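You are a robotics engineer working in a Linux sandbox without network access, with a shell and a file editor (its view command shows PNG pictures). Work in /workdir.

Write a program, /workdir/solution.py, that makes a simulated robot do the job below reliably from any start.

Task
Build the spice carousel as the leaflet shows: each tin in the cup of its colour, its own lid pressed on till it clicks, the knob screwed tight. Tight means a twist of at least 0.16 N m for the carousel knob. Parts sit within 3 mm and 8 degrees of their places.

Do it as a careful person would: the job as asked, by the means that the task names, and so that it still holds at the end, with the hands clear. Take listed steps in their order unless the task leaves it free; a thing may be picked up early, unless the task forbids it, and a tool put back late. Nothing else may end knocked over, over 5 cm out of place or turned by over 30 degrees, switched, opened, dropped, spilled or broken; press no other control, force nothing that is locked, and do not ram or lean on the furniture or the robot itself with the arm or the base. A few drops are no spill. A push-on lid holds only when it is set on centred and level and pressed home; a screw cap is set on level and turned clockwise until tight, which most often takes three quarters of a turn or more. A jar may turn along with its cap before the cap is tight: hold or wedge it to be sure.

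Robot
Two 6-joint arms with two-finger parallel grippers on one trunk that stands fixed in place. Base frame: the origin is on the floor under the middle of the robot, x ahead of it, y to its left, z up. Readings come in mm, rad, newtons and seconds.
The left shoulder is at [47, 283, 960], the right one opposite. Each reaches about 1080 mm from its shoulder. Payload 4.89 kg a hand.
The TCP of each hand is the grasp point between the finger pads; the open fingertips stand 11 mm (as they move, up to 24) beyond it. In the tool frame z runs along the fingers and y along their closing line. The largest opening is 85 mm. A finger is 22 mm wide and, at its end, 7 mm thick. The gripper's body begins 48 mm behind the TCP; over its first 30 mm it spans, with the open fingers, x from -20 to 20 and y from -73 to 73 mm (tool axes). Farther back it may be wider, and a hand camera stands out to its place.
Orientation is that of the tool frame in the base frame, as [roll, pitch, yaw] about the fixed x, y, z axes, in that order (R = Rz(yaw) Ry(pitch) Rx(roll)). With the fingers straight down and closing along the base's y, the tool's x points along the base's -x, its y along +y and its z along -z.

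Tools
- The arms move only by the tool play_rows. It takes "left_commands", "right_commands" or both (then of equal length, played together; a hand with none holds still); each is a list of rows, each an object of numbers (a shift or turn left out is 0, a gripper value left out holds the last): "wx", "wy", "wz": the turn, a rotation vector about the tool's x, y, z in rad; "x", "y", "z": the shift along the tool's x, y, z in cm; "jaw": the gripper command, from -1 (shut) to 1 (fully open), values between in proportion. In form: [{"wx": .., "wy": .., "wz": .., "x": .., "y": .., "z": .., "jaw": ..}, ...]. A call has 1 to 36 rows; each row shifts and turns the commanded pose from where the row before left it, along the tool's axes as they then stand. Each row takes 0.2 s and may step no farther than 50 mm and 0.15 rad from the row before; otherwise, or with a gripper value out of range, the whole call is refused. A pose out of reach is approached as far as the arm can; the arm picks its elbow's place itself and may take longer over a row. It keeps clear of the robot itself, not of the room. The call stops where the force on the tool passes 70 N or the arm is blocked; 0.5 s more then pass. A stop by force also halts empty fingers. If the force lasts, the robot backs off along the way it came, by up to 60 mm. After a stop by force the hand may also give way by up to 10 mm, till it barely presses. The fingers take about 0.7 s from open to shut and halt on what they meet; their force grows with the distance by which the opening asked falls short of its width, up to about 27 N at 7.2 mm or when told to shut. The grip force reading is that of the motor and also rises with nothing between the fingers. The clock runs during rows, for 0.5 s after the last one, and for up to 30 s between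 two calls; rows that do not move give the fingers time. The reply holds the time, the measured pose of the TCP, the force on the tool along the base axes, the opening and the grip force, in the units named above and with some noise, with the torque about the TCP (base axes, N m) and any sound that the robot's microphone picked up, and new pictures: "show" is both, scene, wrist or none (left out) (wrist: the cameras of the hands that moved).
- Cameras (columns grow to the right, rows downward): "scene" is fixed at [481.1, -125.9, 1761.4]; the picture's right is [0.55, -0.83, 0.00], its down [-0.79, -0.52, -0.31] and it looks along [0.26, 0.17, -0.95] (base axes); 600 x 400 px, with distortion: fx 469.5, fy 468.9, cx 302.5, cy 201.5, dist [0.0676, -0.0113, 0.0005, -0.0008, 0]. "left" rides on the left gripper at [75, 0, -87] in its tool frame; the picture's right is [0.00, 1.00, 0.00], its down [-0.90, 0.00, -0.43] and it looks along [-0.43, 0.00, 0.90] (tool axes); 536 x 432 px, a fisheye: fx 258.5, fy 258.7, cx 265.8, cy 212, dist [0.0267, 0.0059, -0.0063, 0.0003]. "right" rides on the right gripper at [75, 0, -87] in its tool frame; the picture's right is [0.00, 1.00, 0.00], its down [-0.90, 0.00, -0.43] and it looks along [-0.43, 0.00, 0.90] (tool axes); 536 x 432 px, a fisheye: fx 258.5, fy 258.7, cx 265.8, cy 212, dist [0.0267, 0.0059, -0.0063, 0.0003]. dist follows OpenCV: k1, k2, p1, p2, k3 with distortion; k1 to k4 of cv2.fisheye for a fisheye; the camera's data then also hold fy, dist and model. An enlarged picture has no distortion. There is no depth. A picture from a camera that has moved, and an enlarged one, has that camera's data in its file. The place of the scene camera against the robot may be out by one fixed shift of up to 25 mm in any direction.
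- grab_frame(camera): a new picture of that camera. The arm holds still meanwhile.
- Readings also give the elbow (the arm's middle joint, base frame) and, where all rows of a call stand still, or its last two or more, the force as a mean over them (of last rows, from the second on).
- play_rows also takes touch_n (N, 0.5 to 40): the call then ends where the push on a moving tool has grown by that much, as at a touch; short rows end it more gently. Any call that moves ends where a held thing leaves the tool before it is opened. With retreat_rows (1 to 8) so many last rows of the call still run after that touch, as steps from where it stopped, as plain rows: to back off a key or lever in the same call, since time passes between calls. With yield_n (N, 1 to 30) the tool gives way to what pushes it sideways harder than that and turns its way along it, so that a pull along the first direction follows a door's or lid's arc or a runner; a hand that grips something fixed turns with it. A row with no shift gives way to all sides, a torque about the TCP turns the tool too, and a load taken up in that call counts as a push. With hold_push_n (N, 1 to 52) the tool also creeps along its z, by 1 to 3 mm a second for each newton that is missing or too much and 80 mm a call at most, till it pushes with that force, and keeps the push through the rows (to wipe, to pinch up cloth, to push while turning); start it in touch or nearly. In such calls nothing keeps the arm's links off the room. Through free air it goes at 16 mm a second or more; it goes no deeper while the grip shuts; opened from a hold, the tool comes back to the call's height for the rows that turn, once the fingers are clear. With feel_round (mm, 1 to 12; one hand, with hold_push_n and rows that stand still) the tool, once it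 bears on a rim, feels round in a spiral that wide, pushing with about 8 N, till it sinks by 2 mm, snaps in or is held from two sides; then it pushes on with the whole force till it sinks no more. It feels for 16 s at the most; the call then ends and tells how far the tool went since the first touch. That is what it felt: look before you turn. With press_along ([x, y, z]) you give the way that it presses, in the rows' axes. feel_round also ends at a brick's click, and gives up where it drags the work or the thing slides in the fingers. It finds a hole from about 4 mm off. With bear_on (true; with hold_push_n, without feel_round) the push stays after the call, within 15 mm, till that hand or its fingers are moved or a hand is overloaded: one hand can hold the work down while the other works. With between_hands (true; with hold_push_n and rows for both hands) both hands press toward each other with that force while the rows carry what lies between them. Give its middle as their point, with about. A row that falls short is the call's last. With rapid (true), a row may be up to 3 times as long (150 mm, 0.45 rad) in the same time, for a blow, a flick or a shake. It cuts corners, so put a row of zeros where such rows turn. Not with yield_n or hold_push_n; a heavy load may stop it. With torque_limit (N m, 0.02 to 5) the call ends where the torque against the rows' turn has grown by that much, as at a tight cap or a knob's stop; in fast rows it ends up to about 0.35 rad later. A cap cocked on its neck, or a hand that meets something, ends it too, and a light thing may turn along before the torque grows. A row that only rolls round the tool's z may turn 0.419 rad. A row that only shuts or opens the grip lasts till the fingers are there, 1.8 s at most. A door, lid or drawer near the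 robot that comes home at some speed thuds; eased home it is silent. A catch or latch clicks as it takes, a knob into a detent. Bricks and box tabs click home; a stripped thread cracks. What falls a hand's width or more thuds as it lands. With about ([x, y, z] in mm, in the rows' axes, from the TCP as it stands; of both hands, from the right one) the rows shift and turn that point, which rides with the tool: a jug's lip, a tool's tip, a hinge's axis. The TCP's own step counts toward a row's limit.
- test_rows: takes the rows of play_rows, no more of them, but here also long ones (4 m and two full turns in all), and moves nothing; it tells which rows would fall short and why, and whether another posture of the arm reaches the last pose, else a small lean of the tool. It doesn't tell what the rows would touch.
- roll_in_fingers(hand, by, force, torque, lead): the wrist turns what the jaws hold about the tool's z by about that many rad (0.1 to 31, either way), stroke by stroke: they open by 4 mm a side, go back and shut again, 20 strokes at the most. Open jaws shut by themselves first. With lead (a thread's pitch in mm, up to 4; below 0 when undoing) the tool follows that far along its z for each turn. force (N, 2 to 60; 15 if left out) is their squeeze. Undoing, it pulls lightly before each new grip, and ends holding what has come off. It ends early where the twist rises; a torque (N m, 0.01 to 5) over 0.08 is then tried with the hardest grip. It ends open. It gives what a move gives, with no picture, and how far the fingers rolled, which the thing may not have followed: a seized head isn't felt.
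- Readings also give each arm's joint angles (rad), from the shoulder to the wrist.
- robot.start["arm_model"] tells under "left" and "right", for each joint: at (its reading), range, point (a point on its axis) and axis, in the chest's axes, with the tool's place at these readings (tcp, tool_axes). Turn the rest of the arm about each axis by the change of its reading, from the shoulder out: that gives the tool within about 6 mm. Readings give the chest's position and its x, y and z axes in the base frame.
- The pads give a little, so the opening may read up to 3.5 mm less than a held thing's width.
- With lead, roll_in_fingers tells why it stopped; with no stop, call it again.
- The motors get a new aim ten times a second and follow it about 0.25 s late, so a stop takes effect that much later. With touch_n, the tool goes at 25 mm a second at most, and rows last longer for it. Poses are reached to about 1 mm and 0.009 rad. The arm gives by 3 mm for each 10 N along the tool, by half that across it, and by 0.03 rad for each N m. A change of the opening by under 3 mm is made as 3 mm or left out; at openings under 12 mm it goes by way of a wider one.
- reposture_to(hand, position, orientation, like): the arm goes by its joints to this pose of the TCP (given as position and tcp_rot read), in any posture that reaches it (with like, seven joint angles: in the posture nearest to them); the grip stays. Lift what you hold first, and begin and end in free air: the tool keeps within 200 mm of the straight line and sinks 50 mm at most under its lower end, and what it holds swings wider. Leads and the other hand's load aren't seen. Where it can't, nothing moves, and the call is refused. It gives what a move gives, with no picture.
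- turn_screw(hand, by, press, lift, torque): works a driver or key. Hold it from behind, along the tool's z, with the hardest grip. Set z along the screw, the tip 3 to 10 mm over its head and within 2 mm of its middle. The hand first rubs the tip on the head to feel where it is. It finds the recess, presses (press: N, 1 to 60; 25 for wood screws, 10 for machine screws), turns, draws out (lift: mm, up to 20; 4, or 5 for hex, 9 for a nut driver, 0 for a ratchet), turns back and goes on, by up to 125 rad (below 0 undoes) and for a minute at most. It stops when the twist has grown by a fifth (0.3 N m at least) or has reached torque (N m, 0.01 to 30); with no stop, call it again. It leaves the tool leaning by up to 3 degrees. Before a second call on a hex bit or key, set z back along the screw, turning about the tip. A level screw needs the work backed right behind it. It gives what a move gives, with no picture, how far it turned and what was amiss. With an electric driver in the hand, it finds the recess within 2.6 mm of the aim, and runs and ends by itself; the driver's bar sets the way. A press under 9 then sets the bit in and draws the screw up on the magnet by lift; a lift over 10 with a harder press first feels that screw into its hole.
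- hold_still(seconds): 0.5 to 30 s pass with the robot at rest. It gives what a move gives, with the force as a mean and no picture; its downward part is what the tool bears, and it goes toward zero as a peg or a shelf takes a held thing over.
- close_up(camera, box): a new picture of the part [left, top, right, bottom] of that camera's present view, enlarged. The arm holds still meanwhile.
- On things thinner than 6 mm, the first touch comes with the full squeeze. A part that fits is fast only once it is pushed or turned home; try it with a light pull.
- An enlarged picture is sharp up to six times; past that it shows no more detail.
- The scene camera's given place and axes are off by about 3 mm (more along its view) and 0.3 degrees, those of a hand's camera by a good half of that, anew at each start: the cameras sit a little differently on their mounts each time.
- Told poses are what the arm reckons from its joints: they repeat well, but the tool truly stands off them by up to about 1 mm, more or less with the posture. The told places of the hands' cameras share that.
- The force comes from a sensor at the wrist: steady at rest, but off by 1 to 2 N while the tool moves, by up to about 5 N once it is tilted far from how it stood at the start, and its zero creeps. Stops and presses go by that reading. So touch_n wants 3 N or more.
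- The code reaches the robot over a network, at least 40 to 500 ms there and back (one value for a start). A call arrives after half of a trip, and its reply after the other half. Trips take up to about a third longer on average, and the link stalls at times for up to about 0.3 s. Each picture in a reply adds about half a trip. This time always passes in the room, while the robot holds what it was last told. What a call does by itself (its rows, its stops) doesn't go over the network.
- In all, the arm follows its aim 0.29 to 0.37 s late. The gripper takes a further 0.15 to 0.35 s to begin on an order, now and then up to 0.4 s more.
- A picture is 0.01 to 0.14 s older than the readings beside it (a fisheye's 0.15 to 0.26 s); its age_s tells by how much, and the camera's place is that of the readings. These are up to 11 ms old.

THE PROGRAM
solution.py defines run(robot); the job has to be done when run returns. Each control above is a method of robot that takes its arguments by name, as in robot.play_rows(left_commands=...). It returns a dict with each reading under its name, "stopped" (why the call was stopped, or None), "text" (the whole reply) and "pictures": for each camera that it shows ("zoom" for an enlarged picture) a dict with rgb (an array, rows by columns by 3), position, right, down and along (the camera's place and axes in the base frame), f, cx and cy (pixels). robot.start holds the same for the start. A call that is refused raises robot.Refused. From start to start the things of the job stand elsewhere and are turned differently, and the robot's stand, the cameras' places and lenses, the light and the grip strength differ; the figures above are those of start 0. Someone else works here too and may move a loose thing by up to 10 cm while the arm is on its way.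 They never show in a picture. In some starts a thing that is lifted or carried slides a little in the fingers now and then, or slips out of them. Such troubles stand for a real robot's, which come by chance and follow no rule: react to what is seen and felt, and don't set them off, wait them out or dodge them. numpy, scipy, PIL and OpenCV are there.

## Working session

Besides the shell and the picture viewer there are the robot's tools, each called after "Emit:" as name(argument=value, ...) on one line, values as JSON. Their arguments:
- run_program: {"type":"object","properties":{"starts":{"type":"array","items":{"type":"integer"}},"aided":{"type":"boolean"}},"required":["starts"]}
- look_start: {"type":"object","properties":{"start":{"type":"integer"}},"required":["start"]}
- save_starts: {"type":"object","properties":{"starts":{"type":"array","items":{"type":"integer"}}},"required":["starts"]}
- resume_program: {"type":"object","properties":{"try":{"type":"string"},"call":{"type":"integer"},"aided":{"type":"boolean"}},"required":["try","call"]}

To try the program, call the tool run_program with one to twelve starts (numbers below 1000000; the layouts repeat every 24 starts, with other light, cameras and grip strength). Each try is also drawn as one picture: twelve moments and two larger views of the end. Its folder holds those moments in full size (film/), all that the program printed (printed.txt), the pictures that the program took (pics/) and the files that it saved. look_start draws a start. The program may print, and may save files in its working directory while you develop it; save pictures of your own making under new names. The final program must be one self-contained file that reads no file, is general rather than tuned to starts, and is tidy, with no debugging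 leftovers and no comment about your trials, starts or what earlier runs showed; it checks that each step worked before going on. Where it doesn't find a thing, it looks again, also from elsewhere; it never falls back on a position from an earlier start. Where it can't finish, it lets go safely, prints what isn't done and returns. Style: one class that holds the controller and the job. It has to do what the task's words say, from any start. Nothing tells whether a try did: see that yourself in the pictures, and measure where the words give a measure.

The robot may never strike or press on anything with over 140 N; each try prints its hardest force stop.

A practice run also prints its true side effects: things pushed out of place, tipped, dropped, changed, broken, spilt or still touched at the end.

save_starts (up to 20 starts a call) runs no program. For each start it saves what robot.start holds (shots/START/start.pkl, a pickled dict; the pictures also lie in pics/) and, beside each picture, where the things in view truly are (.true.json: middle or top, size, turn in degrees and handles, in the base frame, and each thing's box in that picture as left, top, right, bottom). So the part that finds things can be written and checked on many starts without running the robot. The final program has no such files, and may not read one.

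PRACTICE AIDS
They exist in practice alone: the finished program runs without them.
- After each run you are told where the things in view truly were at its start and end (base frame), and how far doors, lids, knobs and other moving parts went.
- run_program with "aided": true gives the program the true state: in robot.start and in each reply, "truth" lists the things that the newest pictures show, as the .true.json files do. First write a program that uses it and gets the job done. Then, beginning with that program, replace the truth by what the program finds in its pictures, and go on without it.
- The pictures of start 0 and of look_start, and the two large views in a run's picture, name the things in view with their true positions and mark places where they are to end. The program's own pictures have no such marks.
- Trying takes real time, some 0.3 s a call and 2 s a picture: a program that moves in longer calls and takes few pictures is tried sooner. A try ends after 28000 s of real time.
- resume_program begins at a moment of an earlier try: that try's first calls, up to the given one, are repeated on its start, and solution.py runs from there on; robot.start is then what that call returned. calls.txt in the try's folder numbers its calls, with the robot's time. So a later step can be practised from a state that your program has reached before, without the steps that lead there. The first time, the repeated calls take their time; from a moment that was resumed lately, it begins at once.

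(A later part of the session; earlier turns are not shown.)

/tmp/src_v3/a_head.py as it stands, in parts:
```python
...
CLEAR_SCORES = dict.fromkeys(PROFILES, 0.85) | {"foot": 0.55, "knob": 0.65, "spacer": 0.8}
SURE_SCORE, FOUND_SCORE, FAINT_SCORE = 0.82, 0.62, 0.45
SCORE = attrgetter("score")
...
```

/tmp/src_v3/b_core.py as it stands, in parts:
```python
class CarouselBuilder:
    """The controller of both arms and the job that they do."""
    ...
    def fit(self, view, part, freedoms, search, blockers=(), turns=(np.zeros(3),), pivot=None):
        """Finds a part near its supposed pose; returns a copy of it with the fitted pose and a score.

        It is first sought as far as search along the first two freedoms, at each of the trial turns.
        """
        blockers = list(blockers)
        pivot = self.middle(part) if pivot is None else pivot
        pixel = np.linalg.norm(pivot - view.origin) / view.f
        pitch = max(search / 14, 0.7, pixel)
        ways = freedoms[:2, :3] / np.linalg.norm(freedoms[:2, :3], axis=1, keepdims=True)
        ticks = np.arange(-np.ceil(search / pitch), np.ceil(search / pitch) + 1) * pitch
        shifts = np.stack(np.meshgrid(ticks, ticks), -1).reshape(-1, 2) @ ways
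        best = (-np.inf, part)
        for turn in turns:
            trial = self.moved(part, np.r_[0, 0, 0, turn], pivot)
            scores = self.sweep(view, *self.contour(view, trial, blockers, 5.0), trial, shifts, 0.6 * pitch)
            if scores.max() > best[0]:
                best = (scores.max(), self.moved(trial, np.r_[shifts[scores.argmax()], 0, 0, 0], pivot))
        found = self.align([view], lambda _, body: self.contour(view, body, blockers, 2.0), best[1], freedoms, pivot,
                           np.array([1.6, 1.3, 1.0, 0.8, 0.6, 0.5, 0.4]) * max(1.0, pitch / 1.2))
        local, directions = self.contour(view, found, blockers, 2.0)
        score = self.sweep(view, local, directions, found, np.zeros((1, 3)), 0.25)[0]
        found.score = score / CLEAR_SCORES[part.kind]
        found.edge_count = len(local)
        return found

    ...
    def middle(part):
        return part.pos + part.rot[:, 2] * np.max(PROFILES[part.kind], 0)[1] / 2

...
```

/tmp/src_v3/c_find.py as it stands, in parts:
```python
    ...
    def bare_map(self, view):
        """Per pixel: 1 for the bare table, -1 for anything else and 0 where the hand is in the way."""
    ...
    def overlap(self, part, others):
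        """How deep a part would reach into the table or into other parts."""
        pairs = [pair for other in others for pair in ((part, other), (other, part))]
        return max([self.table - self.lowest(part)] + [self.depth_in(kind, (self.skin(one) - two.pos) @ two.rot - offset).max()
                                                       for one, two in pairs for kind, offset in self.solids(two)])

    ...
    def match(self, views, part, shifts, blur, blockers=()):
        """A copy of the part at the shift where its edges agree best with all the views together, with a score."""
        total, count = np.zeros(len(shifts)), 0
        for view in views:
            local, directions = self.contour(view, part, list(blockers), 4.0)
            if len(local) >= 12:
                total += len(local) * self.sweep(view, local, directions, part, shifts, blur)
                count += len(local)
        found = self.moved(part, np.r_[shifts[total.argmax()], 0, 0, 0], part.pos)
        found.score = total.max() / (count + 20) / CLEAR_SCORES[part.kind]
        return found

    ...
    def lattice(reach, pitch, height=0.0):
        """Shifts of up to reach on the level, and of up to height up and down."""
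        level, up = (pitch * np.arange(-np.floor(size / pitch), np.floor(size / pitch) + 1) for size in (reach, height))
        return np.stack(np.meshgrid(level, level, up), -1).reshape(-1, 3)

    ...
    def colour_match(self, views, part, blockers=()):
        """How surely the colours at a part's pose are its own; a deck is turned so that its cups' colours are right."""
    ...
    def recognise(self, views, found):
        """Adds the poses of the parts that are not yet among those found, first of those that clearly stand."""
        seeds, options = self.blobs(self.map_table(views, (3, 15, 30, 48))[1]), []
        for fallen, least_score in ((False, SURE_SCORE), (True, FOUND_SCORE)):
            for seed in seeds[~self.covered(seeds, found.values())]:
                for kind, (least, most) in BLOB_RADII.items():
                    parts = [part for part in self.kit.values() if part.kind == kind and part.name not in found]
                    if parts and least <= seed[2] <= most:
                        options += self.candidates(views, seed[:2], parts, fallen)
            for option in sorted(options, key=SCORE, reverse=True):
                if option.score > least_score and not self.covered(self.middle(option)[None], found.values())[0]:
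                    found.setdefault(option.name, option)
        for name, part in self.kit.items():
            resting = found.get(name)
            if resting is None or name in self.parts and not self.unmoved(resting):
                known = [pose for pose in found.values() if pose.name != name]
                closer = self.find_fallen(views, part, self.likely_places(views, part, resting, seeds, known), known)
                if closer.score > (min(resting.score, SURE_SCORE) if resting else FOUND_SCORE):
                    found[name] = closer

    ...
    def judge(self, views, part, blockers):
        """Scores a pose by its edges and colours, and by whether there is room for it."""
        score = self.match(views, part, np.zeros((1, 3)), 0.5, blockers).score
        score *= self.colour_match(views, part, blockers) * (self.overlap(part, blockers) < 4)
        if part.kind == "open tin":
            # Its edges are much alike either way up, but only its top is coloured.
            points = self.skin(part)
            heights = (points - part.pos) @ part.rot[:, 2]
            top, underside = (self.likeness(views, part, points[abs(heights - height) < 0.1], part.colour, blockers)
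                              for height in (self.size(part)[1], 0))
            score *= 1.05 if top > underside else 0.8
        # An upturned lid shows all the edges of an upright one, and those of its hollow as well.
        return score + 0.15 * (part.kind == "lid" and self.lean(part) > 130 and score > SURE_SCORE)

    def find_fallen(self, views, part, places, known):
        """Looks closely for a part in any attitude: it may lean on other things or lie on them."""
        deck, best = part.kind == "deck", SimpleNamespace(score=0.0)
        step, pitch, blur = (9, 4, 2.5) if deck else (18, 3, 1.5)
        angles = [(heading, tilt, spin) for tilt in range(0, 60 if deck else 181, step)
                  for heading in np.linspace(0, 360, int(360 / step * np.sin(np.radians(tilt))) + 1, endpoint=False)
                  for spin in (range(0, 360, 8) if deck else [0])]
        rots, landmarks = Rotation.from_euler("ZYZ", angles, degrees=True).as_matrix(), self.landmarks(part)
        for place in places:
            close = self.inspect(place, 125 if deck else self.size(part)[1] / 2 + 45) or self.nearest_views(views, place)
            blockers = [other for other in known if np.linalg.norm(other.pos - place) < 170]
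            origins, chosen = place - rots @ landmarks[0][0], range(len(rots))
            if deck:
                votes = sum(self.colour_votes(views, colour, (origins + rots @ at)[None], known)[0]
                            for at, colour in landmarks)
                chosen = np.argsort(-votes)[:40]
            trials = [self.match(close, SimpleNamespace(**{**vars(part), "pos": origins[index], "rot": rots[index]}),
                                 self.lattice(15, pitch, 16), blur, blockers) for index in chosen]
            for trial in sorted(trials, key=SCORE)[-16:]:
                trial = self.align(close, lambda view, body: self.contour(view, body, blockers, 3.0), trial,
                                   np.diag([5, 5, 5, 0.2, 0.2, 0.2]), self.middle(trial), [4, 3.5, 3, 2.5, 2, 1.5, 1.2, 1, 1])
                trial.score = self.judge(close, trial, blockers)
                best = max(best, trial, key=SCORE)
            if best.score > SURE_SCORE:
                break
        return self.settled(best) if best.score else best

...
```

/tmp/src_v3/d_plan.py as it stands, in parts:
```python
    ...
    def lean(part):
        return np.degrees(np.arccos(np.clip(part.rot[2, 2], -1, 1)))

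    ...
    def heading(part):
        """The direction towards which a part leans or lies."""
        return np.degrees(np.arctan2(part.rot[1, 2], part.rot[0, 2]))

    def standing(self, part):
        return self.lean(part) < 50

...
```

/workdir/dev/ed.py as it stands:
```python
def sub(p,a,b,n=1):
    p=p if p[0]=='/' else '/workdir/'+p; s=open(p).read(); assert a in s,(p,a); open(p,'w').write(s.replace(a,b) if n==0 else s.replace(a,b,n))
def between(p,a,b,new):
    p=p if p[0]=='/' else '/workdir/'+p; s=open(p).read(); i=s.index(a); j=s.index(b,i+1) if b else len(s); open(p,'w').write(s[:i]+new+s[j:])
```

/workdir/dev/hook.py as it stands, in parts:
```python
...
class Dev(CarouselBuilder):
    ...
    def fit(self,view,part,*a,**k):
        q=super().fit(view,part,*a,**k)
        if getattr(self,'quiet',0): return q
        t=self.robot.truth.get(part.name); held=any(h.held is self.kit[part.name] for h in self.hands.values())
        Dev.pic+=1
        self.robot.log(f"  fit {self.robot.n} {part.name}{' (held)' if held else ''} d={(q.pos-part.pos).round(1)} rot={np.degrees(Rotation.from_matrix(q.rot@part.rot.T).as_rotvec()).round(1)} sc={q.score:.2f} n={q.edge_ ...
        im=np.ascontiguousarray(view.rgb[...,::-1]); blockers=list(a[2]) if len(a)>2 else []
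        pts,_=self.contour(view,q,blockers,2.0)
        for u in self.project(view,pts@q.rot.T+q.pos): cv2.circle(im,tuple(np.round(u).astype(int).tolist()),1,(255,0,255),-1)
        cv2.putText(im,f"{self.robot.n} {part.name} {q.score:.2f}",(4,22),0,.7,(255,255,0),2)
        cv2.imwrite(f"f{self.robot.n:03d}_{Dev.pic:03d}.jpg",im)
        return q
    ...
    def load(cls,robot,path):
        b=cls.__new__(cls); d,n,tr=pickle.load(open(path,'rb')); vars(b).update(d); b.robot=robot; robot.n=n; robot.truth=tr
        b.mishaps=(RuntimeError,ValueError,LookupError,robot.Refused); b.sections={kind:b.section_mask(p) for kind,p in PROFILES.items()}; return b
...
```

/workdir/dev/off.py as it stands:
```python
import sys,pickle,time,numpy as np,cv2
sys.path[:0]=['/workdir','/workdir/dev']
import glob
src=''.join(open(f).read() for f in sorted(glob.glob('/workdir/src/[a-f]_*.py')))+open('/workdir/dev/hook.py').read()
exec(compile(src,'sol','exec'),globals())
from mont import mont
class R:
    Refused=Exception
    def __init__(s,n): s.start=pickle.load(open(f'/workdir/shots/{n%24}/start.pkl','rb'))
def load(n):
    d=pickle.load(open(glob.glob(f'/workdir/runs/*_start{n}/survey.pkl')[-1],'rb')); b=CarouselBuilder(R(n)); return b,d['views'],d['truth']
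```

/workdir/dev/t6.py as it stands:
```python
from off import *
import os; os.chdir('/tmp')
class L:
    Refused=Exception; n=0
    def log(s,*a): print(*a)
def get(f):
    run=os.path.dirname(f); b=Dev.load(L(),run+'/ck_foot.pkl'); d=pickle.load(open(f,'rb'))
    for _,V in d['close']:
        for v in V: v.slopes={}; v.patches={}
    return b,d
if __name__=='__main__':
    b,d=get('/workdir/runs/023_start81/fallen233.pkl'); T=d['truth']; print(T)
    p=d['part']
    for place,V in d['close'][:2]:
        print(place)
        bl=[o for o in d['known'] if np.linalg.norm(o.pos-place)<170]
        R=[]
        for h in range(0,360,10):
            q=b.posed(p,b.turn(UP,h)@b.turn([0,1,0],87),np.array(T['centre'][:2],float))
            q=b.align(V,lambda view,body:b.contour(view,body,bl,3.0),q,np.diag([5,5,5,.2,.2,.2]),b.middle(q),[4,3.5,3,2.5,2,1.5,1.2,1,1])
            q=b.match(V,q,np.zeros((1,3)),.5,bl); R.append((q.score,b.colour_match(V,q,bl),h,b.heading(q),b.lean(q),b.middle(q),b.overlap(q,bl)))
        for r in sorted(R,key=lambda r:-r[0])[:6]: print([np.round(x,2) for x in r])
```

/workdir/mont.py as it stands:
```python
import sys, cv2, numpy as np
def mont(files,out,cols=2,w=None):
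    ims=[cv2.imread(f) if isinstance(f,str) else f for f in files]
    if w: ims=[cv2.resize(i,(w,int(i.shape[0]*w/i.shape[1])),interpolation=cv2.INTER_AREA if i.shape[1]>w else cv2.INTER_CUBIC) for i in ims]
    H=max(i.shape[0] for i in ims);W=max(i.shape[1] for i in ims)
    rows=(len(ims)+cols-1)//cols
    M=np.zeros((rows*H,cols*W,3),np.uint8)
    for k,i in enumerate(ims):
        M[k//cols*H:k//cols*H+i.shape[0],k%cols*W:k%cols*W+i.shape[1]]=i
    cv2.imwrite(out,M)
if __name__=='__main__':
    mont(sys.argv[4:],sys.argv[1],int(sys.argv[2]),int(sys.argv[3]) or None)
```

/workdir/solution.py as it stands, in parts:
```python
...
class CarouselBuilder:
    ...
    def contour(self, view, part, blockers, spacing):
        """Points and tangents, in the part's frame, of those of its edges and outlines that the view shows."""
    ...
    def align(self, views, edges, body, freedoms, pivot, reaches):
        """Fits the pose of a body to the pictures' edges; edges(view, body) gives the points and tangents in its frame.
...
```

```bash
cd /workdir; python3 - <<'E'
import sys; sys.path.insert(0,'dev')
from ed import *
c='/workdir/src/c_find.py'
sub(c,'''        score = self.match(views, part, np.zeros((1, 3)), 0.5, blockers).score
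        score *= self.colour''','''        # The arm's readings are a little off at each view, so each view gets a small shift of its own.
        matches = [self.match([view], part, self.lattice(2, 1, 2), 0.5, blockers) for view in views]
        score = sum(match.score * (match.edge_count + 20) for match in matches)
        score /= sum(match.edge_count for match in matches) + 20
        score *= self.colour''')
sub(c,'''        found.score = total.max() / (count + 20) / CLEAR_SCORES[part.kind]
''','''        found.score, found.edge_count = total.max() / (count + 20) / CLEAR_SCORES[part.kind], count
''')
sub(c,'''                if closer.score > (min(resting.score, SURE_SCORE) if resting else FOUND_SCORE):
''','''                if closer.score > (SURE_SCORE if resting and self.standing(resting) else LIKELY_SCORE):
''')
sub('/workdir/src/a_head.py','SURE_SCORE, FOUND_SCORE, FAINT_SCORE = 0.82, 0.62, 0.45','SURE_SCORE, LIKELY_SCORE, FOUND_SCORE, FAINT_SCORE = 0.82, 0.68, 0.62, 0.45')
sub('/workdir/src/b_core.py','''        found.edge_count = len(local)
''','')
sub('/workdir/dev/hook.py',' n={q.edge_count}','')
E
cat > dev/t8.py <<'E'
from t6 import *
import glob
Dev.find_fallen=CarouselBuilder.find_fallen
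fs=sys.argv[2:]
for f in fs[int(sys.argv[1])::2]:
    f='/workdir/runs/'+f+'.pkl'; run=os.path.dirname(f); b=Dev.load(L(),glob.glob(run+'/ck_*.pkl')[0]); d=pickle.load(open(f,'rb'))
    for _,V in d['close']:
        for v in V: v.slopes={}
    T=d['truth']; p=d['part']; n=int(f.split('fallen')[1][:-4])
    sv=min((int(x.split('survey')[1][:-4]) for x in glob.glob(run+'/survey*.pkl') if int(x.split('survey')[1][:-4])>=n))
    S=pickle.load(open(f'{run}/survey{sv}.pkl','rb')); V=S['views']; vars(b).update(pickle.loads(S['before'])[0])
    if p.kind=='deck':
        for v in V: v.bare=b.bare_map(v)
    C=[c for c in d['close']]; it=iter(C); b.inspect=lambda place,r: next(it)[1]
    t=time.process_time(); q=b.find_fallen(V,p,[c[0] for c in C],d['known']); o=d['result']
    e=lambda q: f"{q.score:.2f} err={np.linalg.norm(b.middle(q)-T['centre']):.0f} lean={b.lean(q):.0f} head={b.heading(q):.0f}" if q.score else '0'
    print(f[-24:],p.name,'tilt',T['tilt'],'| old',e(o),'| new',e(q),f'cpu {time.process_time()-t:.0f}',flush=True)
E
./build.sh dev/r1.py; cd dev; L="025_start102/fallen118 025_start102/fallen176 023_start72/fallen287 023_start74/fallen621 023_start77/fallen409 023_start77/fallen455 023_start74/fallen702 024_start97/fallen165 024_start97/fallen289 024_start97/fallen523 024_start97/fallen687 024_start99/fallen641 024_start97/fallen420 023_start72/fallen471 023_start73/fallen340 023_start76/fallen625 023_start81/fallen403 024_start101/fallen350 024_start97/fallen1147 023_start74/fallen304 023_start77/fallen191 023_start78/fallen167 023_start76/fallen124 024_start96/fallen324"
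for i in 0 1; do OMP_NUM_THREADS=1 timeout 560 python3 t8.py $i $L > /tmp/t8_$i.txt 2>&1 & done; wait; cat /tmp/t8_?.txt
```

```text
5_start102/fallen118.pkl knob tilt 83 | old 0.59 err=1 lean=83 head=58 | new 0.83 err=1 lean=83 head=58 cpu 17
23_start72/fallen287.pkl green tin tilt 90 | old 0.79 err=1 lean=91 head=144 | new 0.83 err=1 lean=90 head=144 cpu 7
23_start77/fallen409.pkl green tin tilt 55 | old 0.74 err=2 lean=124 head=111 | new 0.78 err=2 lean=58 head=-69 cpu 28
23_start74/fallen702.pkl yellow tin tilt 180 | old 0.94 err=1 lean=180 head=-148 | new 0.97 err=0 lean=180 head=5 cpu 3
24_start97/fallen289.pkl green tin tilt 90 | old 0.84 err=1 lean=90 head=-142 | new 0.84 err=1 lean=90 head=-142 cpu 6
24_start97/fallen687.pkl orange tin tilt 90 | old 0.85 err=1 lean=90 head=-149 | new 0.87 err=1 lean=90 head=-149 cpu 7
24_start97/fallen420.pkl green lid tilt 90 | old 0.93 err=1 lean=90 head=90 | new 1.00 err=1 lean=90 head=90 cpu 21
23_start73/fallen340.pkl purple tin tilt 87 | old 0.77 err=743 lean=13 head=166 | new 0.61 err=779 lean=159 head=-50 cpu 21
23_start81/fallen403.pkl purple tin tilt 87 | old 0.77 err=286 lean=17 head=152 | new 0.92 err=1 lean=86 head=-24 cpu 6
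4_start97/fallen1147.pkl orange lid tilt 90 | old 0.56 err=214 lean=155 head=-132 | new 0.63 err=214 lean=155 head=-132 cpu 22
23_start77/fallen191.pkl yellow tin tilt 0 | old 0.84 err=388 lean=7 head=180 | new 0.47 err=382 lean=52 head=-129 cpu 6
23_start76/fallen124.pkl washer tilt 0 | old 0.75 err=1 lean=0 head=0 | new 0.83 err=1 lean=0 head=0 cpu 9
5_start102/fallen176.pkl green tin tilt 90 | old 0.66 err=1 lean=91 head=141 | new 0.87 err=1 lean=91 head=141 cpu 6
23_start74/fallen621.pkl orange tin tilt 90 | old 0.69 err=1 lean=87 head=46 | new 0.86 err=0 lean=90 head=45 cpu 27
23_start77/fallen455.pkl green tin tilt 55 | old 0.82 err=1 lean=55 head=-68 | new 0.86 err=1 lean=55 head=-68 cpu 7
24_start97/fallen165.pkl purple tin tilt 87 | old 0.74 err=2 lean=87 head=178 | new 0.90 err=2 lean=88 head=178 cpu 7
24_start97/fallen523.pkl spacer tilt 90 | old 0.76 err=2 lean=89 head=179 | new 0.95 err=2 lean=89 head=-179 cpu 4
24_start99/fallen641.pkl orange tin tilt 90 | old 0.83 err=1 lean=91 head=-152 | new 0.86 err=1 lean=91 head=-152 cpu 6
23_start72/fallen471.pkl green lid tilt 180 | old 0.73 err=856 lean=19 head=-62 | new 0.03 err=979 lean=61 head=1 cpu 22
23_start76/fallen625.pkl red lid tilt 103 | old 0.59 err=133 lean=169 head=108 | new 0.65 err=119 lean=98 head=-123 cpu 20
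4_start101/fallen350.pkl spacer tilt 90 | old 0.62 err=777 lean=34 head=-170 | new 0.62 err=777 lean=34 head=-170 cpu 8
23_start74/fallen304.pkl teal tin tilt 87 | old 0.88 err=171 lean=15 head=-174 | new 0.40 err=16 lean=91 head=-102 cpu 15
23_start78/fallen167.pkl herb deck tilt 23 | old 1.01 err=0 lean=23 head=20 | new 0.89 err=4 lean=22 head=23 cpu 5
24_start96/fallen324.pkl green lid tilt 0 | old 1.02 err=1 lean=0 head=0 | new 1.02 err=1 lean=0 head=0 cpu 5
```

```bash
cd /workdir/dev; cat > t12.py <<'E'
from t6 import *
import glob
Dev.find_fallen=CarouselBuilder.find_fallen
f='/workdir/runs/023_start78/fallen167.pkl'; run=os.path.dirname(f); b=Dev.load(L(),glob.glob(run+'/ck_*.pkl')[0]); d=pickle.load(open(f,'rb'))
for _,V in d['close']:
    for v in V: v.slopes={}
T=d['truth']; p=d['part']; n=167
sv=min((int(x.split('survey')[1][:-4]) for x in glob.glob(run+'/survey*.pkl') if int(x.split('survey')[1][:-4])>=n))
S=pickle.load(open(f'{run}/survey{sv}.pkl','rb')); V=S['views']; vars(b).update(pickle.loads(S['before'])[0])
for v in V: v.bare=b.bare_map(v)
C=[c for c in d['close']]; it=iter(C); b.inspect=lambda place,r: next(it)[1]
J=b.judge
def judge(v,q,bl):
    s=J(v,q,bl); print(round(s,2),np.linalg.norm(b.middle(q)-T['centre']).round(1),b.lean(q).round(),b.heading(q).round(),b.overlap(q,bl).round(1),round(b.colour_match(v,q,bl),2)); return s
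b.judge=judge
q=b.find_fallen(V,p,[c[0] for c in C],d['known'])
o=d['result']; print('old'); judge(C[0][1],o,[k for k in d['known'] if np.linalg.norm(k.pos-C[0][0])<170])
print([(k.name,b.overlap(o,[k]).round(1)) for k in d['known']])
E
OMP_NUM_THREADS=1 python3 t12.py
```

```text
0.0 20.9 20.0 24.0 15.8 1.0
0.0 20.5 10.0 46.0 4.3 1.0
0.0 13.8 25.0 31.0 14.6 1.0
0.0 14.2 20.0 13.0 10.2 1.0
0.48 15.2 10.0 9.0 0.0 1.0
0.0 3.1 29.0 19.0 8.6 1.0
0.48 7.7 15.0 67.0 0.0 1.0
0.48 8.6 7.0 87.0 0.0 1.0
0.0 11.5 25.0 50.0 12.4 1.0
0.0 13.1 19.0 44.0 7.2 1.0
0.0 9.6 24.0 26.0 9.8 1.0
0.49 6.9 19.0 29.0 3.0 1.0
0.0 6.9 25.0 32.0 8.4 1.0
0.53 7.4 11.0 48.0 0.8 1.0
0.53 6.0 19.0 50.0 2.4 1.0
0.89 4.0 22.0 23.0 2.9 1.0
old
1.02 0.5 23.0 20.0 0.0 1.0
[('washer', np.float64(0.0)), ('foot', np.float64(0.0)), ('red lid', np.float64(0.0)), ('orange lid', np.float64(0.0)), ('green lid', np.float64(0.0)), ('spice deck', np.float64(0.0)), ('orange tin', np.float64(0.0)), ('green tin', np.float64(0.0)), ('red tin', np.float64(0.0)), ('purple tin', np.float64(0.0)), ('teal tin', np.float64(0.0)), ('yellow tin', np.float64(0.0)), ('spacer', np.float64(0.0)), ('knob', np.float64(0.0))]
```

```bash
cd /workdir; python3 - <<'E'
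import sys; sys.path.insert(0,'dev')
from ed import *
c='/workdir/src/c_find.py'
between(c,'''            for trial in sorted(trials, key=SCORE)[-16:]:''','''            if best.score > SURE_SCORE:
                break
        return self.settled''','''            found = max((self.refine(close, trial, blockers) for trial in sorted(trials, key=SCORE)[-16:]), key=SCORE)
            best = max(best, found, self.refine(close, found, blockers), key=SCORE)
''')
sub(c,'''    def find_fallen(self''','''    def refine(self, views, trial, blockers):
        """Fits a trial pose to close views in all its freedoms, and scores it."""
        found = self.align(views, lambda view, body: self.contour(view, body, blockers, 3.0), trial,
                           np.diag([5, 5, 5, 0.2, 0.2, 0.2]), self.middle(trial), [4, 3.5, 3, 2.5, 2, 1.5, 1.2, 1, 1])
        found.score = self.judge(views, found, blockers)
        return found

    def find_fallen(self''')
E
sed -n '/def refine/,/def settled/p' src/c_find.py; ./build.sh dev/r1.py; cd dev; OMP_NUM_THREADS=1 python3 t12.py | tail -5; cd ..; ./build.sh; awk 'length>125{print FILENAME": "FNR": "length}' src/*.py; python3 -m pyflakes solution.py 2>&1 | head; for c in $(grep -oE "\b[A-Z][A-Z_]{2,}\b" src/a_head.py | sort -u); do n=$(grep -cw $c solution.py); [ $n -lt 2 ] && echo unused $c; done; for m in $(grep -oP "def \K\w+" solution.py | sort -u); do n=$(grep -cw $m solution.py); [ $n -lt 2 ] && echo unusedm $m; done
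```

```text
    def refine(self, views, trial, blockers):
        """Fits a trial pose to close views in all its freedoms, and scores it."""
        found = self.align(views, lambda view, body: self.contour(view, body, blockers, 3.0), trial,
                           np.diag([5, 5, 5, 0.2, 0.2, 0.2]), self.middle(trial), [4, 3.5, 3, 2.5, 2, 1.5, 1.2, 1, 1])
        found.score = self.judge(views, found, blockers)
        return found

    def find_fallen(self, views, part, places, known):
        """Looks closely for a part in any attitude: it may lean on other things or lie on them."""
        deck, best = part.kind == "deck", SimpleNamespace(score=0.0)
        step, pitch, blur = (9, 4, 2.5) if deck else (18, 3, 1.5)
        angles = [(heading, tilt, spin) for tilt in range(0, 60 if deck else 181, step)
                  for heading in np.linspace(0, 360, int(360 / step * np.sin(np.radians(tilt))) + 1, endpoint=False)
                  for spin in (range(0, 360, 8) if deck else [0])]
        rots, landmarks = Rotation.from_euler("ZYZ", angles, degrees=True).as_matrix(), self.landmarks(part)
        for place in places:
            close = self.inspect(place, 125 if deck else self.size(part)[1] / 2 + 45) or self.nearest_views(views, place)
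            blockers = [other for other in known if np.linalg.norm(other.pos - place) < 170]
            origins, chosen = place - rots @ landmarks[0][0], range(len(rots))
            if deck:
                votes = sum(self.colour_votes(views, colour, (origins + rots @ at)[None], known)[0]
                            for at, colour in landmarks)
                chosen = np.argsort(-votes)[:40]
            trials = [self.match(close, SimpleNamespace(**{**vars(part), "pos": origins[index], "rot": rots[index]}),
                                 self.lattice(15, pitch, 16), blur, blockers) for index in chosen]
            found = max((self.refine(close, trial, blockers) for trial in sorted(trials, key=SCORE)[-16:]), key=SCORE)
            best = max(best, found, self.refine(close, found, blockers), key=SCORE)
            if best.score > SURE_SCORE:
                break
        return self.settled(best) if best.score else best

    def settled(self, part):
0.89 4.0 22.0 23.0 2.9 1.0
1.02 1.3 23.0 20.0 0.0 1.0
old
1.02 0.5 23.0 20.0 0.0 1.0
[('washer', np.float64(0.0)), ('foot', np.float64(0.0)), ('red lid', np.float64(0.0)), ('orange lid', np.float64(0.0)), ('green lid', np.float64(0.0)), ('spice deck', np.float64(0.0)), ('orange tin', np.float64(0.0)), ('green tin', np.float64(0.0)), ('red tin', np.float64(0.0)), ('purple tin', np.float64(0.0)), ('teal tin', np.float64(0.0)), ('yellow tin', np.float64(0.0)), ('spacer', np.float64(0.0)), ('knob', np.float64(0.0))]
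src/b_core.py: 297: 126
src/c_find.py: 34: 128
src/c_find.py: 38: 129
src/c_find.py: 60: 127
src/c_find.py: 75: 127
src/c_find.py: 201: 131
src/c_find.py: 222: 127
src/d_plan.py: 75: 127
python3.13: No module named pyflakes
unused TCP
unusedm __init__
unusedm run
```

Emit:
run_program(starts=[120,121,122,123])

```text
start 120: the program ran to its end; ended at 840 s after 324 calls; force stops 0; side effects: none; picture: runs/026_start120/film.png
truly, at the start (base frame, mm): carousel foot middle [836.0, 13.0, 816.0], turned -63.0 degrees; thrust washer middle [767.0, -80.0, 744.0], turned 124.0 degrees; spacer tube middle [587.0, -71.0, 765.0], turned -125.0 degrees; herb deck middle [864.0, -204.0, 755.0], turned -139.0 degrees; thyme tin middle [782.0, 363.0, 764.0], turned -147.0 degrees; sage tin middle [625.0, 6.0, 766.0], turned -45.0 degrees; basil tin middle [681.0, -73.0, 766.0], turned -126.0 degrees; spice deck middle [867.0, 239.0, 755.0], turned -70.0 degrees; chili tin middle [721.0, 154.0, 764.0], turned 87.0 degrees; annatto tin middle [676.0, 403.0, 764.0], turned 84.0 degrees; mustard tin middle [697.0, -203.0, 766.0], turned 144.0 degrees; green tin lid middle [645.0, 126.0, 746.0], turned -141.0 degrees; red tin lid middle [654.0, 289.0, 746.0], turned -61.0 degrees; orange tin lid middle [585.0, 172.0, 746.0], turned -133.0 degrees; carousel knob middle [628.0, -140.0, 754.0], turned -107.0 degrees; thumb nut middle [665.0, 490.0, 751.0], turned -91.0 degrees
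truly, at the end (base frame, mm): carousel foot middle [774.0, 33.0, 816.0], turned -68.0 degrees; thrust washer middle [775.0, 33.0, 762.0], turned 49.0 degrees; spacer tube middle [774.0, 33.0, 822.0], turned -128.0 degrees; herb deck middle [775.0, 33.0, 782.0], turned -123.0 degrees; thyme tin middle [740.0, 55.0, 797.0], turned -151.0 degrees; sage tin middle [773.0, -10.0, 799.0], turned -49.0 degrees; basil tin middle [812.0, 53.0, 799.0], turned -131.0 degrees; spice deck middle [774.0, 34.0, 862.0], turned -120.0 degrees; chili tin middle [738.0, 13.0, 877.0], turned 85.0 degrees; annatto tin middle [810.0, 13.0, 877.0], turned 82.0 degrees; mustard tin middle [774.0, 75.0, 879.0], turned 142.0 degrees; green tin lid middle [740.0, 55.0, 819.0], turned -146.0 degrees; red tin lid middle [738.0, 13.0, 899.0], turned -63.0 degrees; orange tin lid middle [810.0, 13.0, 899.0], turned -137.0 degrees; carousel knob middle [774.0, 33.0, 910.0], turned -130.0 degrees; thumb nut middle [665.0, 490.0, 751.0], turned -91.0 degrees
The carousel is built.

start 121: the program ran to its end; ended at 1069 s after 410 calls; force stops 0; side effects: none; picture: runs/026_start121/film.png
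truly, at the start (base frame, mm): carousel foot middle [903.0, 10.0, 816.0], turned -91.0 degrees; thrust washer middle [722.0, -106.0, 744.0], turned -96.0 degrees; spacer tube middle [685.0, -172.0, 765.0], turned 62.0 degrees; herb deck middle [940.0, -206.0, 755.0], turned 46.0 degrees; thyme tin middle [863.0, 367.0, 764.0], turned 17.0 degrees; sage tin middle [769.0, -202.0, 766.0], turned 122.0 degrees; basil tin middle [685.0, 46.0, 766.0], turned 132.0 degrees; spice deck middle [936.0, 227.0, 755.0], turned -76.0 degrees; chili tin middle [740.0, 130.0, 764.0], turned -134.0 degrees; annatto tin middle [809.0, 308.0, 764.0], turned 95.0 degrees; mustard tin middle [655.0, -234.0, 766.0], turned 164.0 degrees; green tin lid middle [731.0, 274.0, 746.0], turned 33.0 degrees; red tin lid middle [775.0, 404.0, 746.0], turned -97.0 degrees; orange tin lid middle [674.0, 221.0, 746.0], turned -180.0 degrees; carousel knob middle [790.0, -105.0, 754.0], turned 145.0 degrees; thumb nut middle [735.0, 490.0, 751.0], turned -91.0 degrees
truly, at the end (base frame, mm): carousel foot middle [790.0, 14.0, 816.0], turned -90.0 degrees; thrust washer middle [791.0, 14.0, 762.0], turned -64.0 degrees; spacer tube middle [791.0, 14.0, 822.0], turned 59.0 degrees; herb deck middle [790.0, 14.0, 782.0], turned 62.0 degrees; thyme tin middle [826.0, -5.0, 797.0], turned 14.0 degrees; sage tin middle [788.0, 57.0, 799.0], turned 129.0 degrees; basil tin middle [754.0, -8.0, 799.0], turned 128.0 degrees; spice deck middle [791.0, 14.0, 862.0], turned 64.0 degrees; chili tin middle [825.0, 37.0, 877.0], turned -124.0 degrees; annatto tin middle [754.0, 31.0, 877.0], turned 90.0 degrees; mustard tin middle [795.0, -28.0, 879.0], turned 162.0 degrees; green tin lid middle [826.0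, -5.0, 819.0], turned 30.0 degrees; red tin lid middle [825.0, 37.0, 899.0], turned -99.0 degrees; orange tin lid middle [754.0, 31.0, 899.0], turned 178.0 degrees; carousel knob middle [790.0, 14.0, 910.0], turned 155.0 degrees; thumb nut middle [735.0, 490.0, 751.0], turned -91.0 degrees
Mishap at the step with the spice deck: the spice deck slipped out of the fingers.
Mishap at the step with the spice deck: the spice deck slipped out of the fingers.
The carousel is built.

start 122: the program ran to its end; ended at 1094 s after 475 calls; force stops 0; side effects: none; picture: runs/026_start122/film.png
truly, at the start (base frame, mm): carousel foot middle [894.0, 103.0, 816.0], turned -77.0 degrees; thrust washer middle [716.0, -48.0, 744.0], turned -48.0 degrees; spacer tube middle [691.0, -111.0, 765.0], turned 172.0 degrees; herb deck middle [930.0, -113.0, 755.0], turned -76.0 degrees; thyme tin middle [769.0, 433.0, 764.0], turned -94.0 degrees; sage tin middle [795.0, -186.0, 766.0], turned -63.0 degrees; basil tin middle [828.0, -12.0, 766.0], turned 139.0 degrees; spice deck middle [936.0, 297.0, 755.0], turned -76.0 degrees; chili tin middle [694.0, 161.0, 764.0], turned 41.0 degrees; annatto tin middle [838.0, 390.0, 764.0], turned -42.0 degrees; mustard tin middle [793.0, -91.0, 766.0], turned -91.0 degrees; green tin lid middle [775.0, 234.0, 746.0], turned 123.0 degrees; red tin lid middle [681.0, 512.0, 746.0], turned 48.0 degrees; orange tin lid middle [721.0, 41.0, 746.0], turned -17.0 degrees; carousel knob middle [706.0, -175.0, 754.0], turned 36.0 degrees; thumb nut middle [735.0, 561.0, 751.0], turned -91.0 degrees
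truly, at the end (base frame, mm): carousel foot middle [794.0, 112.0, 816.0], turned -87.0 degrees; thrust washer middle [793.0, 112.0, 762.0], turned -58.0 degrees; spacer tube middle [793.0, 112.0, 822.0], turned 153.0 degrees; herb deck middle [794.0, 112.0, 782.0], turned -64.0 degrees; thyme tin middle [757.0, 94.0, 797.0], turned -99.0 degrees; sage tin middle [829.0, 89.0, 799.0], turned 178.0 degrees; basil tin middle [797.0, 154.0, 799.0], turned 132.0 degrees; spice deck middle [794.0, 112.0, 862.0], turned -64.0 degrees; chili tin middle [792.0, 71.0, 877.0], turned 35.0 degrees; annatto tin middle [832.0, 131.0, 877.0], turned -50.0 degrees; mustard tin middle [760.0, 135.0, 879.0], turned -96.0 degrees; green tin lid middle [757.0, 94.0, 819.0], turned 154.0 degrees; red tin lid middle [792.0, 71.0, 899.0], turned 43.0 degrees; orange tin lid middle [832.0, 131.0, 899.0], turned -26.0 degrees; carousel knob middle [794.0, 112.0, 910.0], turned -36.0 degrees; thumb nut middle [735.0, 561.0, 751.0], turned -91.0 degrees
Mishap at the step with the teal tin: the teal tin slipped out of the fingers.
Mishap at the step with the teal tin: the teal tin is not where it was seen.
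Mishap at the step with the red lid: the fingers missed the red lid.
The carousel is built.

start 123: the program ran to its end; ended at 1012 s after 398 calls; force stops 0; side effects: none; picture: runs/026_start123/film.png
truly, at the start (base frame, mm): carousel foot middle [903.0, 93.0, 816.0], turned -91.0 degrees; thrust washer middle [718.0, -51.0, 744.0], turned -44.0 degrees; spacer tube middle [694.0, -94.0, 765.0], turned -139.0 degrees; herb deck middle [930.0, -113.0, 755.0], turned -76.0 degrees; thyme tin middle [703.0, 221.0, 764.0], turned -63.0 degrees; sage tin middle [770.0, -180.0, 766.0], turned -99.0 degrees; basil tin middle [777.0, 17.0, 766.0], turned 13.0 degrees; spice deck middle [917.0, 307.0, 755.0], turned -61.0 degrees; chili tin middle [716.0, 61.0, 764.0], turned -35.0 degrees; annatto tin middle [750.0, 342.0, 764.0], turned 37.0 degrees; mustard tin middle [799.0, -87.0, 766.0], turned -76.0 degrees; green tin lid middle [670.0, 140.0, 746.0], turned 89.0 degrees; red tin lid middle [698.0, 434.0, 746.0], turned -41.0 degrees; orange tin lid middle [796.0, 243.0, 746.0], turned -130.0 degrees; carousel knob middle [697.0, -154.0, 754.0], turned 47.0 degrees; thumb nut middle [735.0, 561.0, 751.0], turned -91.0 degrees
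truly, at the end (base frame, mm): carousel foot middle [787.0, 134.0, 816.0], turned -102.0 degrees; thrust washer middle [786.0, 133.0, 762.0], turned -85.0 degrees; spacer tube middle [787.0, 133.0, 822.0], turned -149.0 degrees; herb deck middle [787.0, 134.0, 782.0], turned -61.0 degrees; thyme tin middle [750.0, 113.0, 797.0], turned -72.0 degrees; sage tin middle [823.0, 113.0, 799.0], turned -18.0 degrees; basil tin middle [788.0, 176.0, 799.0], turned 3.0 degrees; spice deck middle [786.0, 133.0, 862.0], turned -58.0 degrees; chili tin middle [788.0, 91.0, 877.0], turned -108.0 degrees; annatto tin middle [822.0, 156.0, 877.0], turned 30.0 degrees; mustard tin middle [749.0, 153.0, 879.0], turned -84.0 degrees; green tin lid middle [750.0, 113.0, 819.0], turned 99.0 degrees; red tin lid middle [788.0, 91.0, 899.0], turned -50.0 degrees; orange tin lid middle [822.0, 156.0, 899.0], turned -119.0 degrees; carousel knob middle [787.0, 134.0, 910.0], turned 89.0 degrees; thumb nut middle [735.0, 561.0, 751.0], turned -91.0 degrees
Mishap at the step with the spice deck: the spice deck slipped out of the fingers.
Mishap at the step with the orange tin: the fingers missed the orange tin.
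The carousel is built.
```

View /workdir/runs/026_start122/film.png

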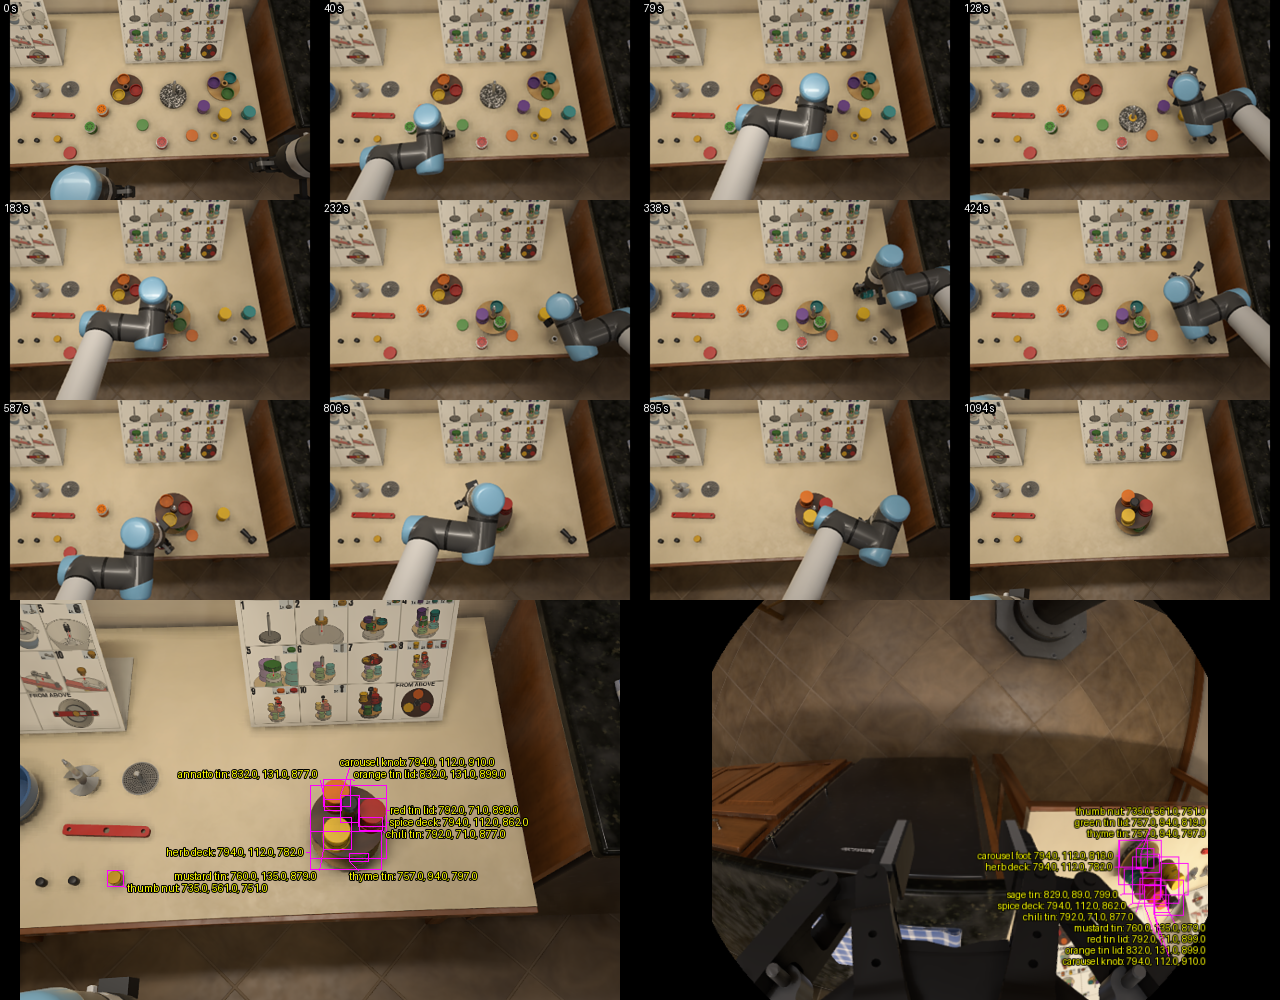

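```bash
cd /workdir; cp solution.py /tmp/final_v1.py; tail -22 runs/026_start122/calls.txt | cut -c1-250; grep -B3 -A12 "roll" runs/024_start96/log.txt | tail -32 | cut -c1-420
```

```text
454 891.0 s play_rows
455 893.5 s play_rows
456 895.0 s play_rows
457 897.3 s play_rows
458 900.0 s play_rows
459 900.1 s close_up
460 900.7 s close_up
461 902.6 s play_rows
462 902.7 s close_up
463 904.0 s play_rows
464 905.5 s play_rows
465 959.0 s roll_in_fingers
466 1004.3 s roll_in_fingers
467 1057.6 s roll_in_fingers
468 1081.9 s roll_in_fingers
469 1083.0 s play_rows
470 1084.9 s play_rows
471 1086.8 s play_rows
472 1088.3 s play_rows
473 1089.6 s play_rows
474 1089.7 s close_up
475 1094.2 s play_rows
  fit 680 knob (held) d=[-0.5 -0.2  0.4] rot=[-0.   0.1  0. ] sc=1.00 n=127 mid=[773.3  31.9 931.3] true=[773.0, 32.0, 931.0] tilt=0
  #681 1492.0 play r n=4  p=[773.5, 32.6, 964.2] F=[-1.2, -0.4, -1.0] T=[0.06, -0.19, 0.0] gap=31.2  | 
  #682 1493.7 play r n=5 {'touch_n': 7.0} p=[774.4, 32.7, 951.1] F=[-1.0, -0.4, 0.3] T=[0.05, -0.25, 0.01] gap=31.2 stopped in row 5 (right hand): TOUCH | 
  #683 1538.0 roll r n=0 {'hand': 'right', 'by': 12.0, 'force': 20.0, 'torque': 0.26, 'lead': 1.5} p=[773.6, 32.3, 949.1] F=[-1.0, 0.1, -0.4] T=[-0.02, -0.16, 0.01] gap=47.2  | fingers rolled: 12.008 strokes: 5
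  #684 1591.2 roll r n=0 {'hand': 'right', 'by': 12.0, 'force': 20.0, 'torque': 0.26, 'lead': 1.5} p=[774.2, 32.5, 947.0] F=[-1.7, -0.7, -0.8] T=[0.12, -0.27, 0.01] gap=46.0  | fingers rolled: 12.008 strokes: 5
  #685 1642.7 roll r n=0 {'hand': 'right', 'by': 12.0, 'force': 20.0, 'torque': 0.26, 'lead': 1.5} p=[774.2, 32.5, 944.6] F=[-1.1, -0.5, -0.2] T=[0.06, -0.17, -0.01] gap=47.2  | fingers rolled: 12.008 strokes: 5
  #686 1667.0 roll r n=0 {'hand': 'right', 'by': 12.0, 'force': 20.0, 'torque': 0.26, 'lead': 1.5} p=[774.5, 32.0, 944.7] F=[-1.3, -0.3, 0.1] T=[0.06, -0.19, -0.01] gap=47.2 the twist at the wrist rose to the torque asked for | fingers rolled: 1.449 strokes: 3 stopped: the twist at the wrist rose to the torque asked for
  #687 1668.2 play r n=2  p=[774.1, 32.1, 944.6] F=[-1.6, -0.3, -0.8] T=[0.03, -0.24, -0.01] gap=47.2  | 
  #688 1670.4 play r n=1  p=[774.0, 32.2, 944.7] F=[-2.4, 0.3, -0.6] T=[0.09, -0.27, 0.03] gap=31.6  | 
  #689 1672.6 play r n=34 {'hold_push_n': 8.0, 'torque_limit': 0.26} p=[774.1, 32.0, 944.5] F=[-0.5, -1.0, 0.2] T=[0.14, -0.14, -0.26] gap=31.6 stopped in row 8 (right hand): the torque grew by the amount asked | 
  #690 1674.2 play r n=1  p=[774.2, 32.1, 944.5] F=[-1.0, -0.6, -0.2] T=[0.08, -0.16, 0.01] gap=48.0  | 
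  #691 1675.6 play r n=3  p=[774.2, 31.9, 979.8] F=[-1.0, -1.1, -0.9] T=[0.15, -0.15, -0.03] gap=48.0  | 
  fit 692 knob d=[ 0.6 -0.9  1.5] rot=[0. 0. 0.] sc=1.15 n=139 mid=[774.3  31.2 910.1] true=[774.0, 31.0, 910.0] tilt=0
  #693 1681.0 play r n=21  p=[469.6, -399.6, 987.1] F=[-0.8, 0.0, -0.4] T=[-0.03, -0.12, 0.01] gap=48.0  | 
== ck end call 693
```

```bash
cd /workdir; for s in 122 123; do echo == $s; awk '{printf "%s", ($4=="close_up"?"C":($4=="play_rows"?".":"R"))} NR%100==0{print " "NR}' runs/026_start$s/calls.txt; echo; done; ls runs/026_start123/pics | grep png | tr '\n' ' '
```

```text
== 122
..CC.C.C..CC.C.C.C.C........C.....C.....C..C.....CC.C.....C...C.....CC.C.....C...C.....CC.C.....CC.. 100
C.....CC.C.....CC...C.......C.C.C...C.C.C.C.C..C.C.C.C.C.C.C..C.....C.....C...C.C.C..C.C.C.C.C..C.C. 200
.C.....C.....C...C.....CC.C.....CC..C.....CC..........C.....CC.C.....C...C.....CC.C.....C..C.....CC. 300
C.....CC..C.....CC.C.....CC...C.....CC.C.....CC...C........C.C.C...C.C.C.C.C.C.C.C.C..C.....CC...... 400
...C.....CC..........C.....C.....C..C.....C.....C...C.....CC.C..RRRR.....C.
== 123
..CC.C.C..CC.C.C.C.C........C.....C.....C..C.....CC.C.....C...C.....CC.C.....C...C.....CC.C.....CC.. 100
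C.....CC.C.....CC...C.....CC.C.....CC...C.....CC..........C.....CC.C.....C...C.........C.C.C...C.C.C 200
.C.C.C.C.C..C.....CC.C.....C..C.....CC.C.....CC..C.......C.C.C...C.C.C.C.C.C.C.C.C..C.....CC.C.....C 300
C...C.....CC.C.....CC...C.....CC.........C.....CC..........C.....C.....C...C.....CC.C..RRRR.....C.
000_left.png 000_right.png 000_scene.png 003_zoom.png 004_zoom.png 007_zoom.png 010_zoom.png 014_zoom.png 015_zoom.png 017_zoom.png 020_zoom.png 022_zoom.png 025_zoom.png 038_zoom.png 046_zoom.png 054_zoom.png 058_zoom.png 066_zoom.png 067_zoom.png 069_zoom.png 076_zoom.png 082_zoom.png 089_zoom.png 090_zoom.png 092_zoom.png 100_zoom.png 105_zoom.png 112_zoom.png 113_zoom.png 115_zoom.png 122_zoom.png 123_zoom.png 127_zoom.png 134_zoom.png 135_zoom.png 137_zoom.png 144_zoom.png 145_zoom.png 149_zoom.png 156_zoom.png 157_zoom.png 160_zoom.png 166_zoom.png 167_zoom.png 172_zoom.png 179_zoom.png 180_zoom.png 192_zoom.png 199_zoom.png 200_zoom.png 202_zoom.png 208_zoom.png 213_zoom.png 224_zoom.png 226_zoom.png 228_zoom.png 232_zoom.png 235_zoom.png 237_zoom.png 239_zoom.png 241_zoom.png 244_zoom.png 246_zoom.png 248_zoom.png 251_zoom.png 258_zoom.png 259_zoom.png 261_zoom.png 267_zoom.png 271_zoom.png 277_zoom.png 278_zoom.png 280_zoom.png 287_zoom.png 288_zoom.png 291_zoom.png 299_zoom.png 302_zoom.png 304_zoom.png 308_zoom.png 310_zoom.png 312_zoom.png 314_zoom.png 316_zoom.png 319_zoom.png 321_zoom.png 323_zoom.png 325_zoom.png 328_zoom.png 335_zoom.png 336_zoom.png 338_zoom.png 344_zoom.png 345_zoom.png 349_zoom.png 356_zoom.png 357_zoom.png 359_zoom.png 365_zoom.png 366_zoom.png 371_zoom.png 377_zoom.png 378_zoom.png 389_zoom.png 395_zoom.png 396_zoom.png 408_zoom.png 414_zoom.png 420_zoom.png 425_zoom.png 431_zoom.png 432_zoom.png 434_zoom.png 448_zoom.png 
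```

```bash
cd /workdir; P=runs/026_start123/pics; Q=runs/026_start122/pics; ls $Q | grep png | sed -n '95,115p' | tr '\n' ' '; python3 mont.py /tmp/m.png 4 330 $P/208_zoom.png $P/213_zoom.png $P/224_zoom.png $P/261_zoom.png $P/280_zoom.png $P/287_zoom.png $P/291_zoom.png $P/328_zoom.png; sed -n '245,260p' runs/026_start123/calls.txt
```

```text
350_zoom.png 353_zoom.png 360_zoom.png 361_zoom.png 363_zoom.png 369_zoom.png 370_zoom.png 375_zoom.png 381_zoom.png 382_zoom.png 384_zoom.png 390_zoom.png 391_zoom.png 395_zoom.png 405_zoom.png 407_zoom.png 409_zoom.png 413_zoom.png 415_zoom.png 417_zoom.png 419_zoom.png 245 517.6 s play_rows
246 517.9 s close_up
247 518.6 s close_up
248 520.4 s play_rows
249 523.9 s play_rows
250 524.1 s close_up
251 525.5 s play_rows
252 528.4 s play_rows
253 530.3 s play_rows
254 532.2 s play_rows
255 534.1 s play_rows
256 537.7 s play_rows
257 541.8 s play_rows
258 542.0 s close_up
259 544.6 s play_rows
260 544.8 s close_up
```

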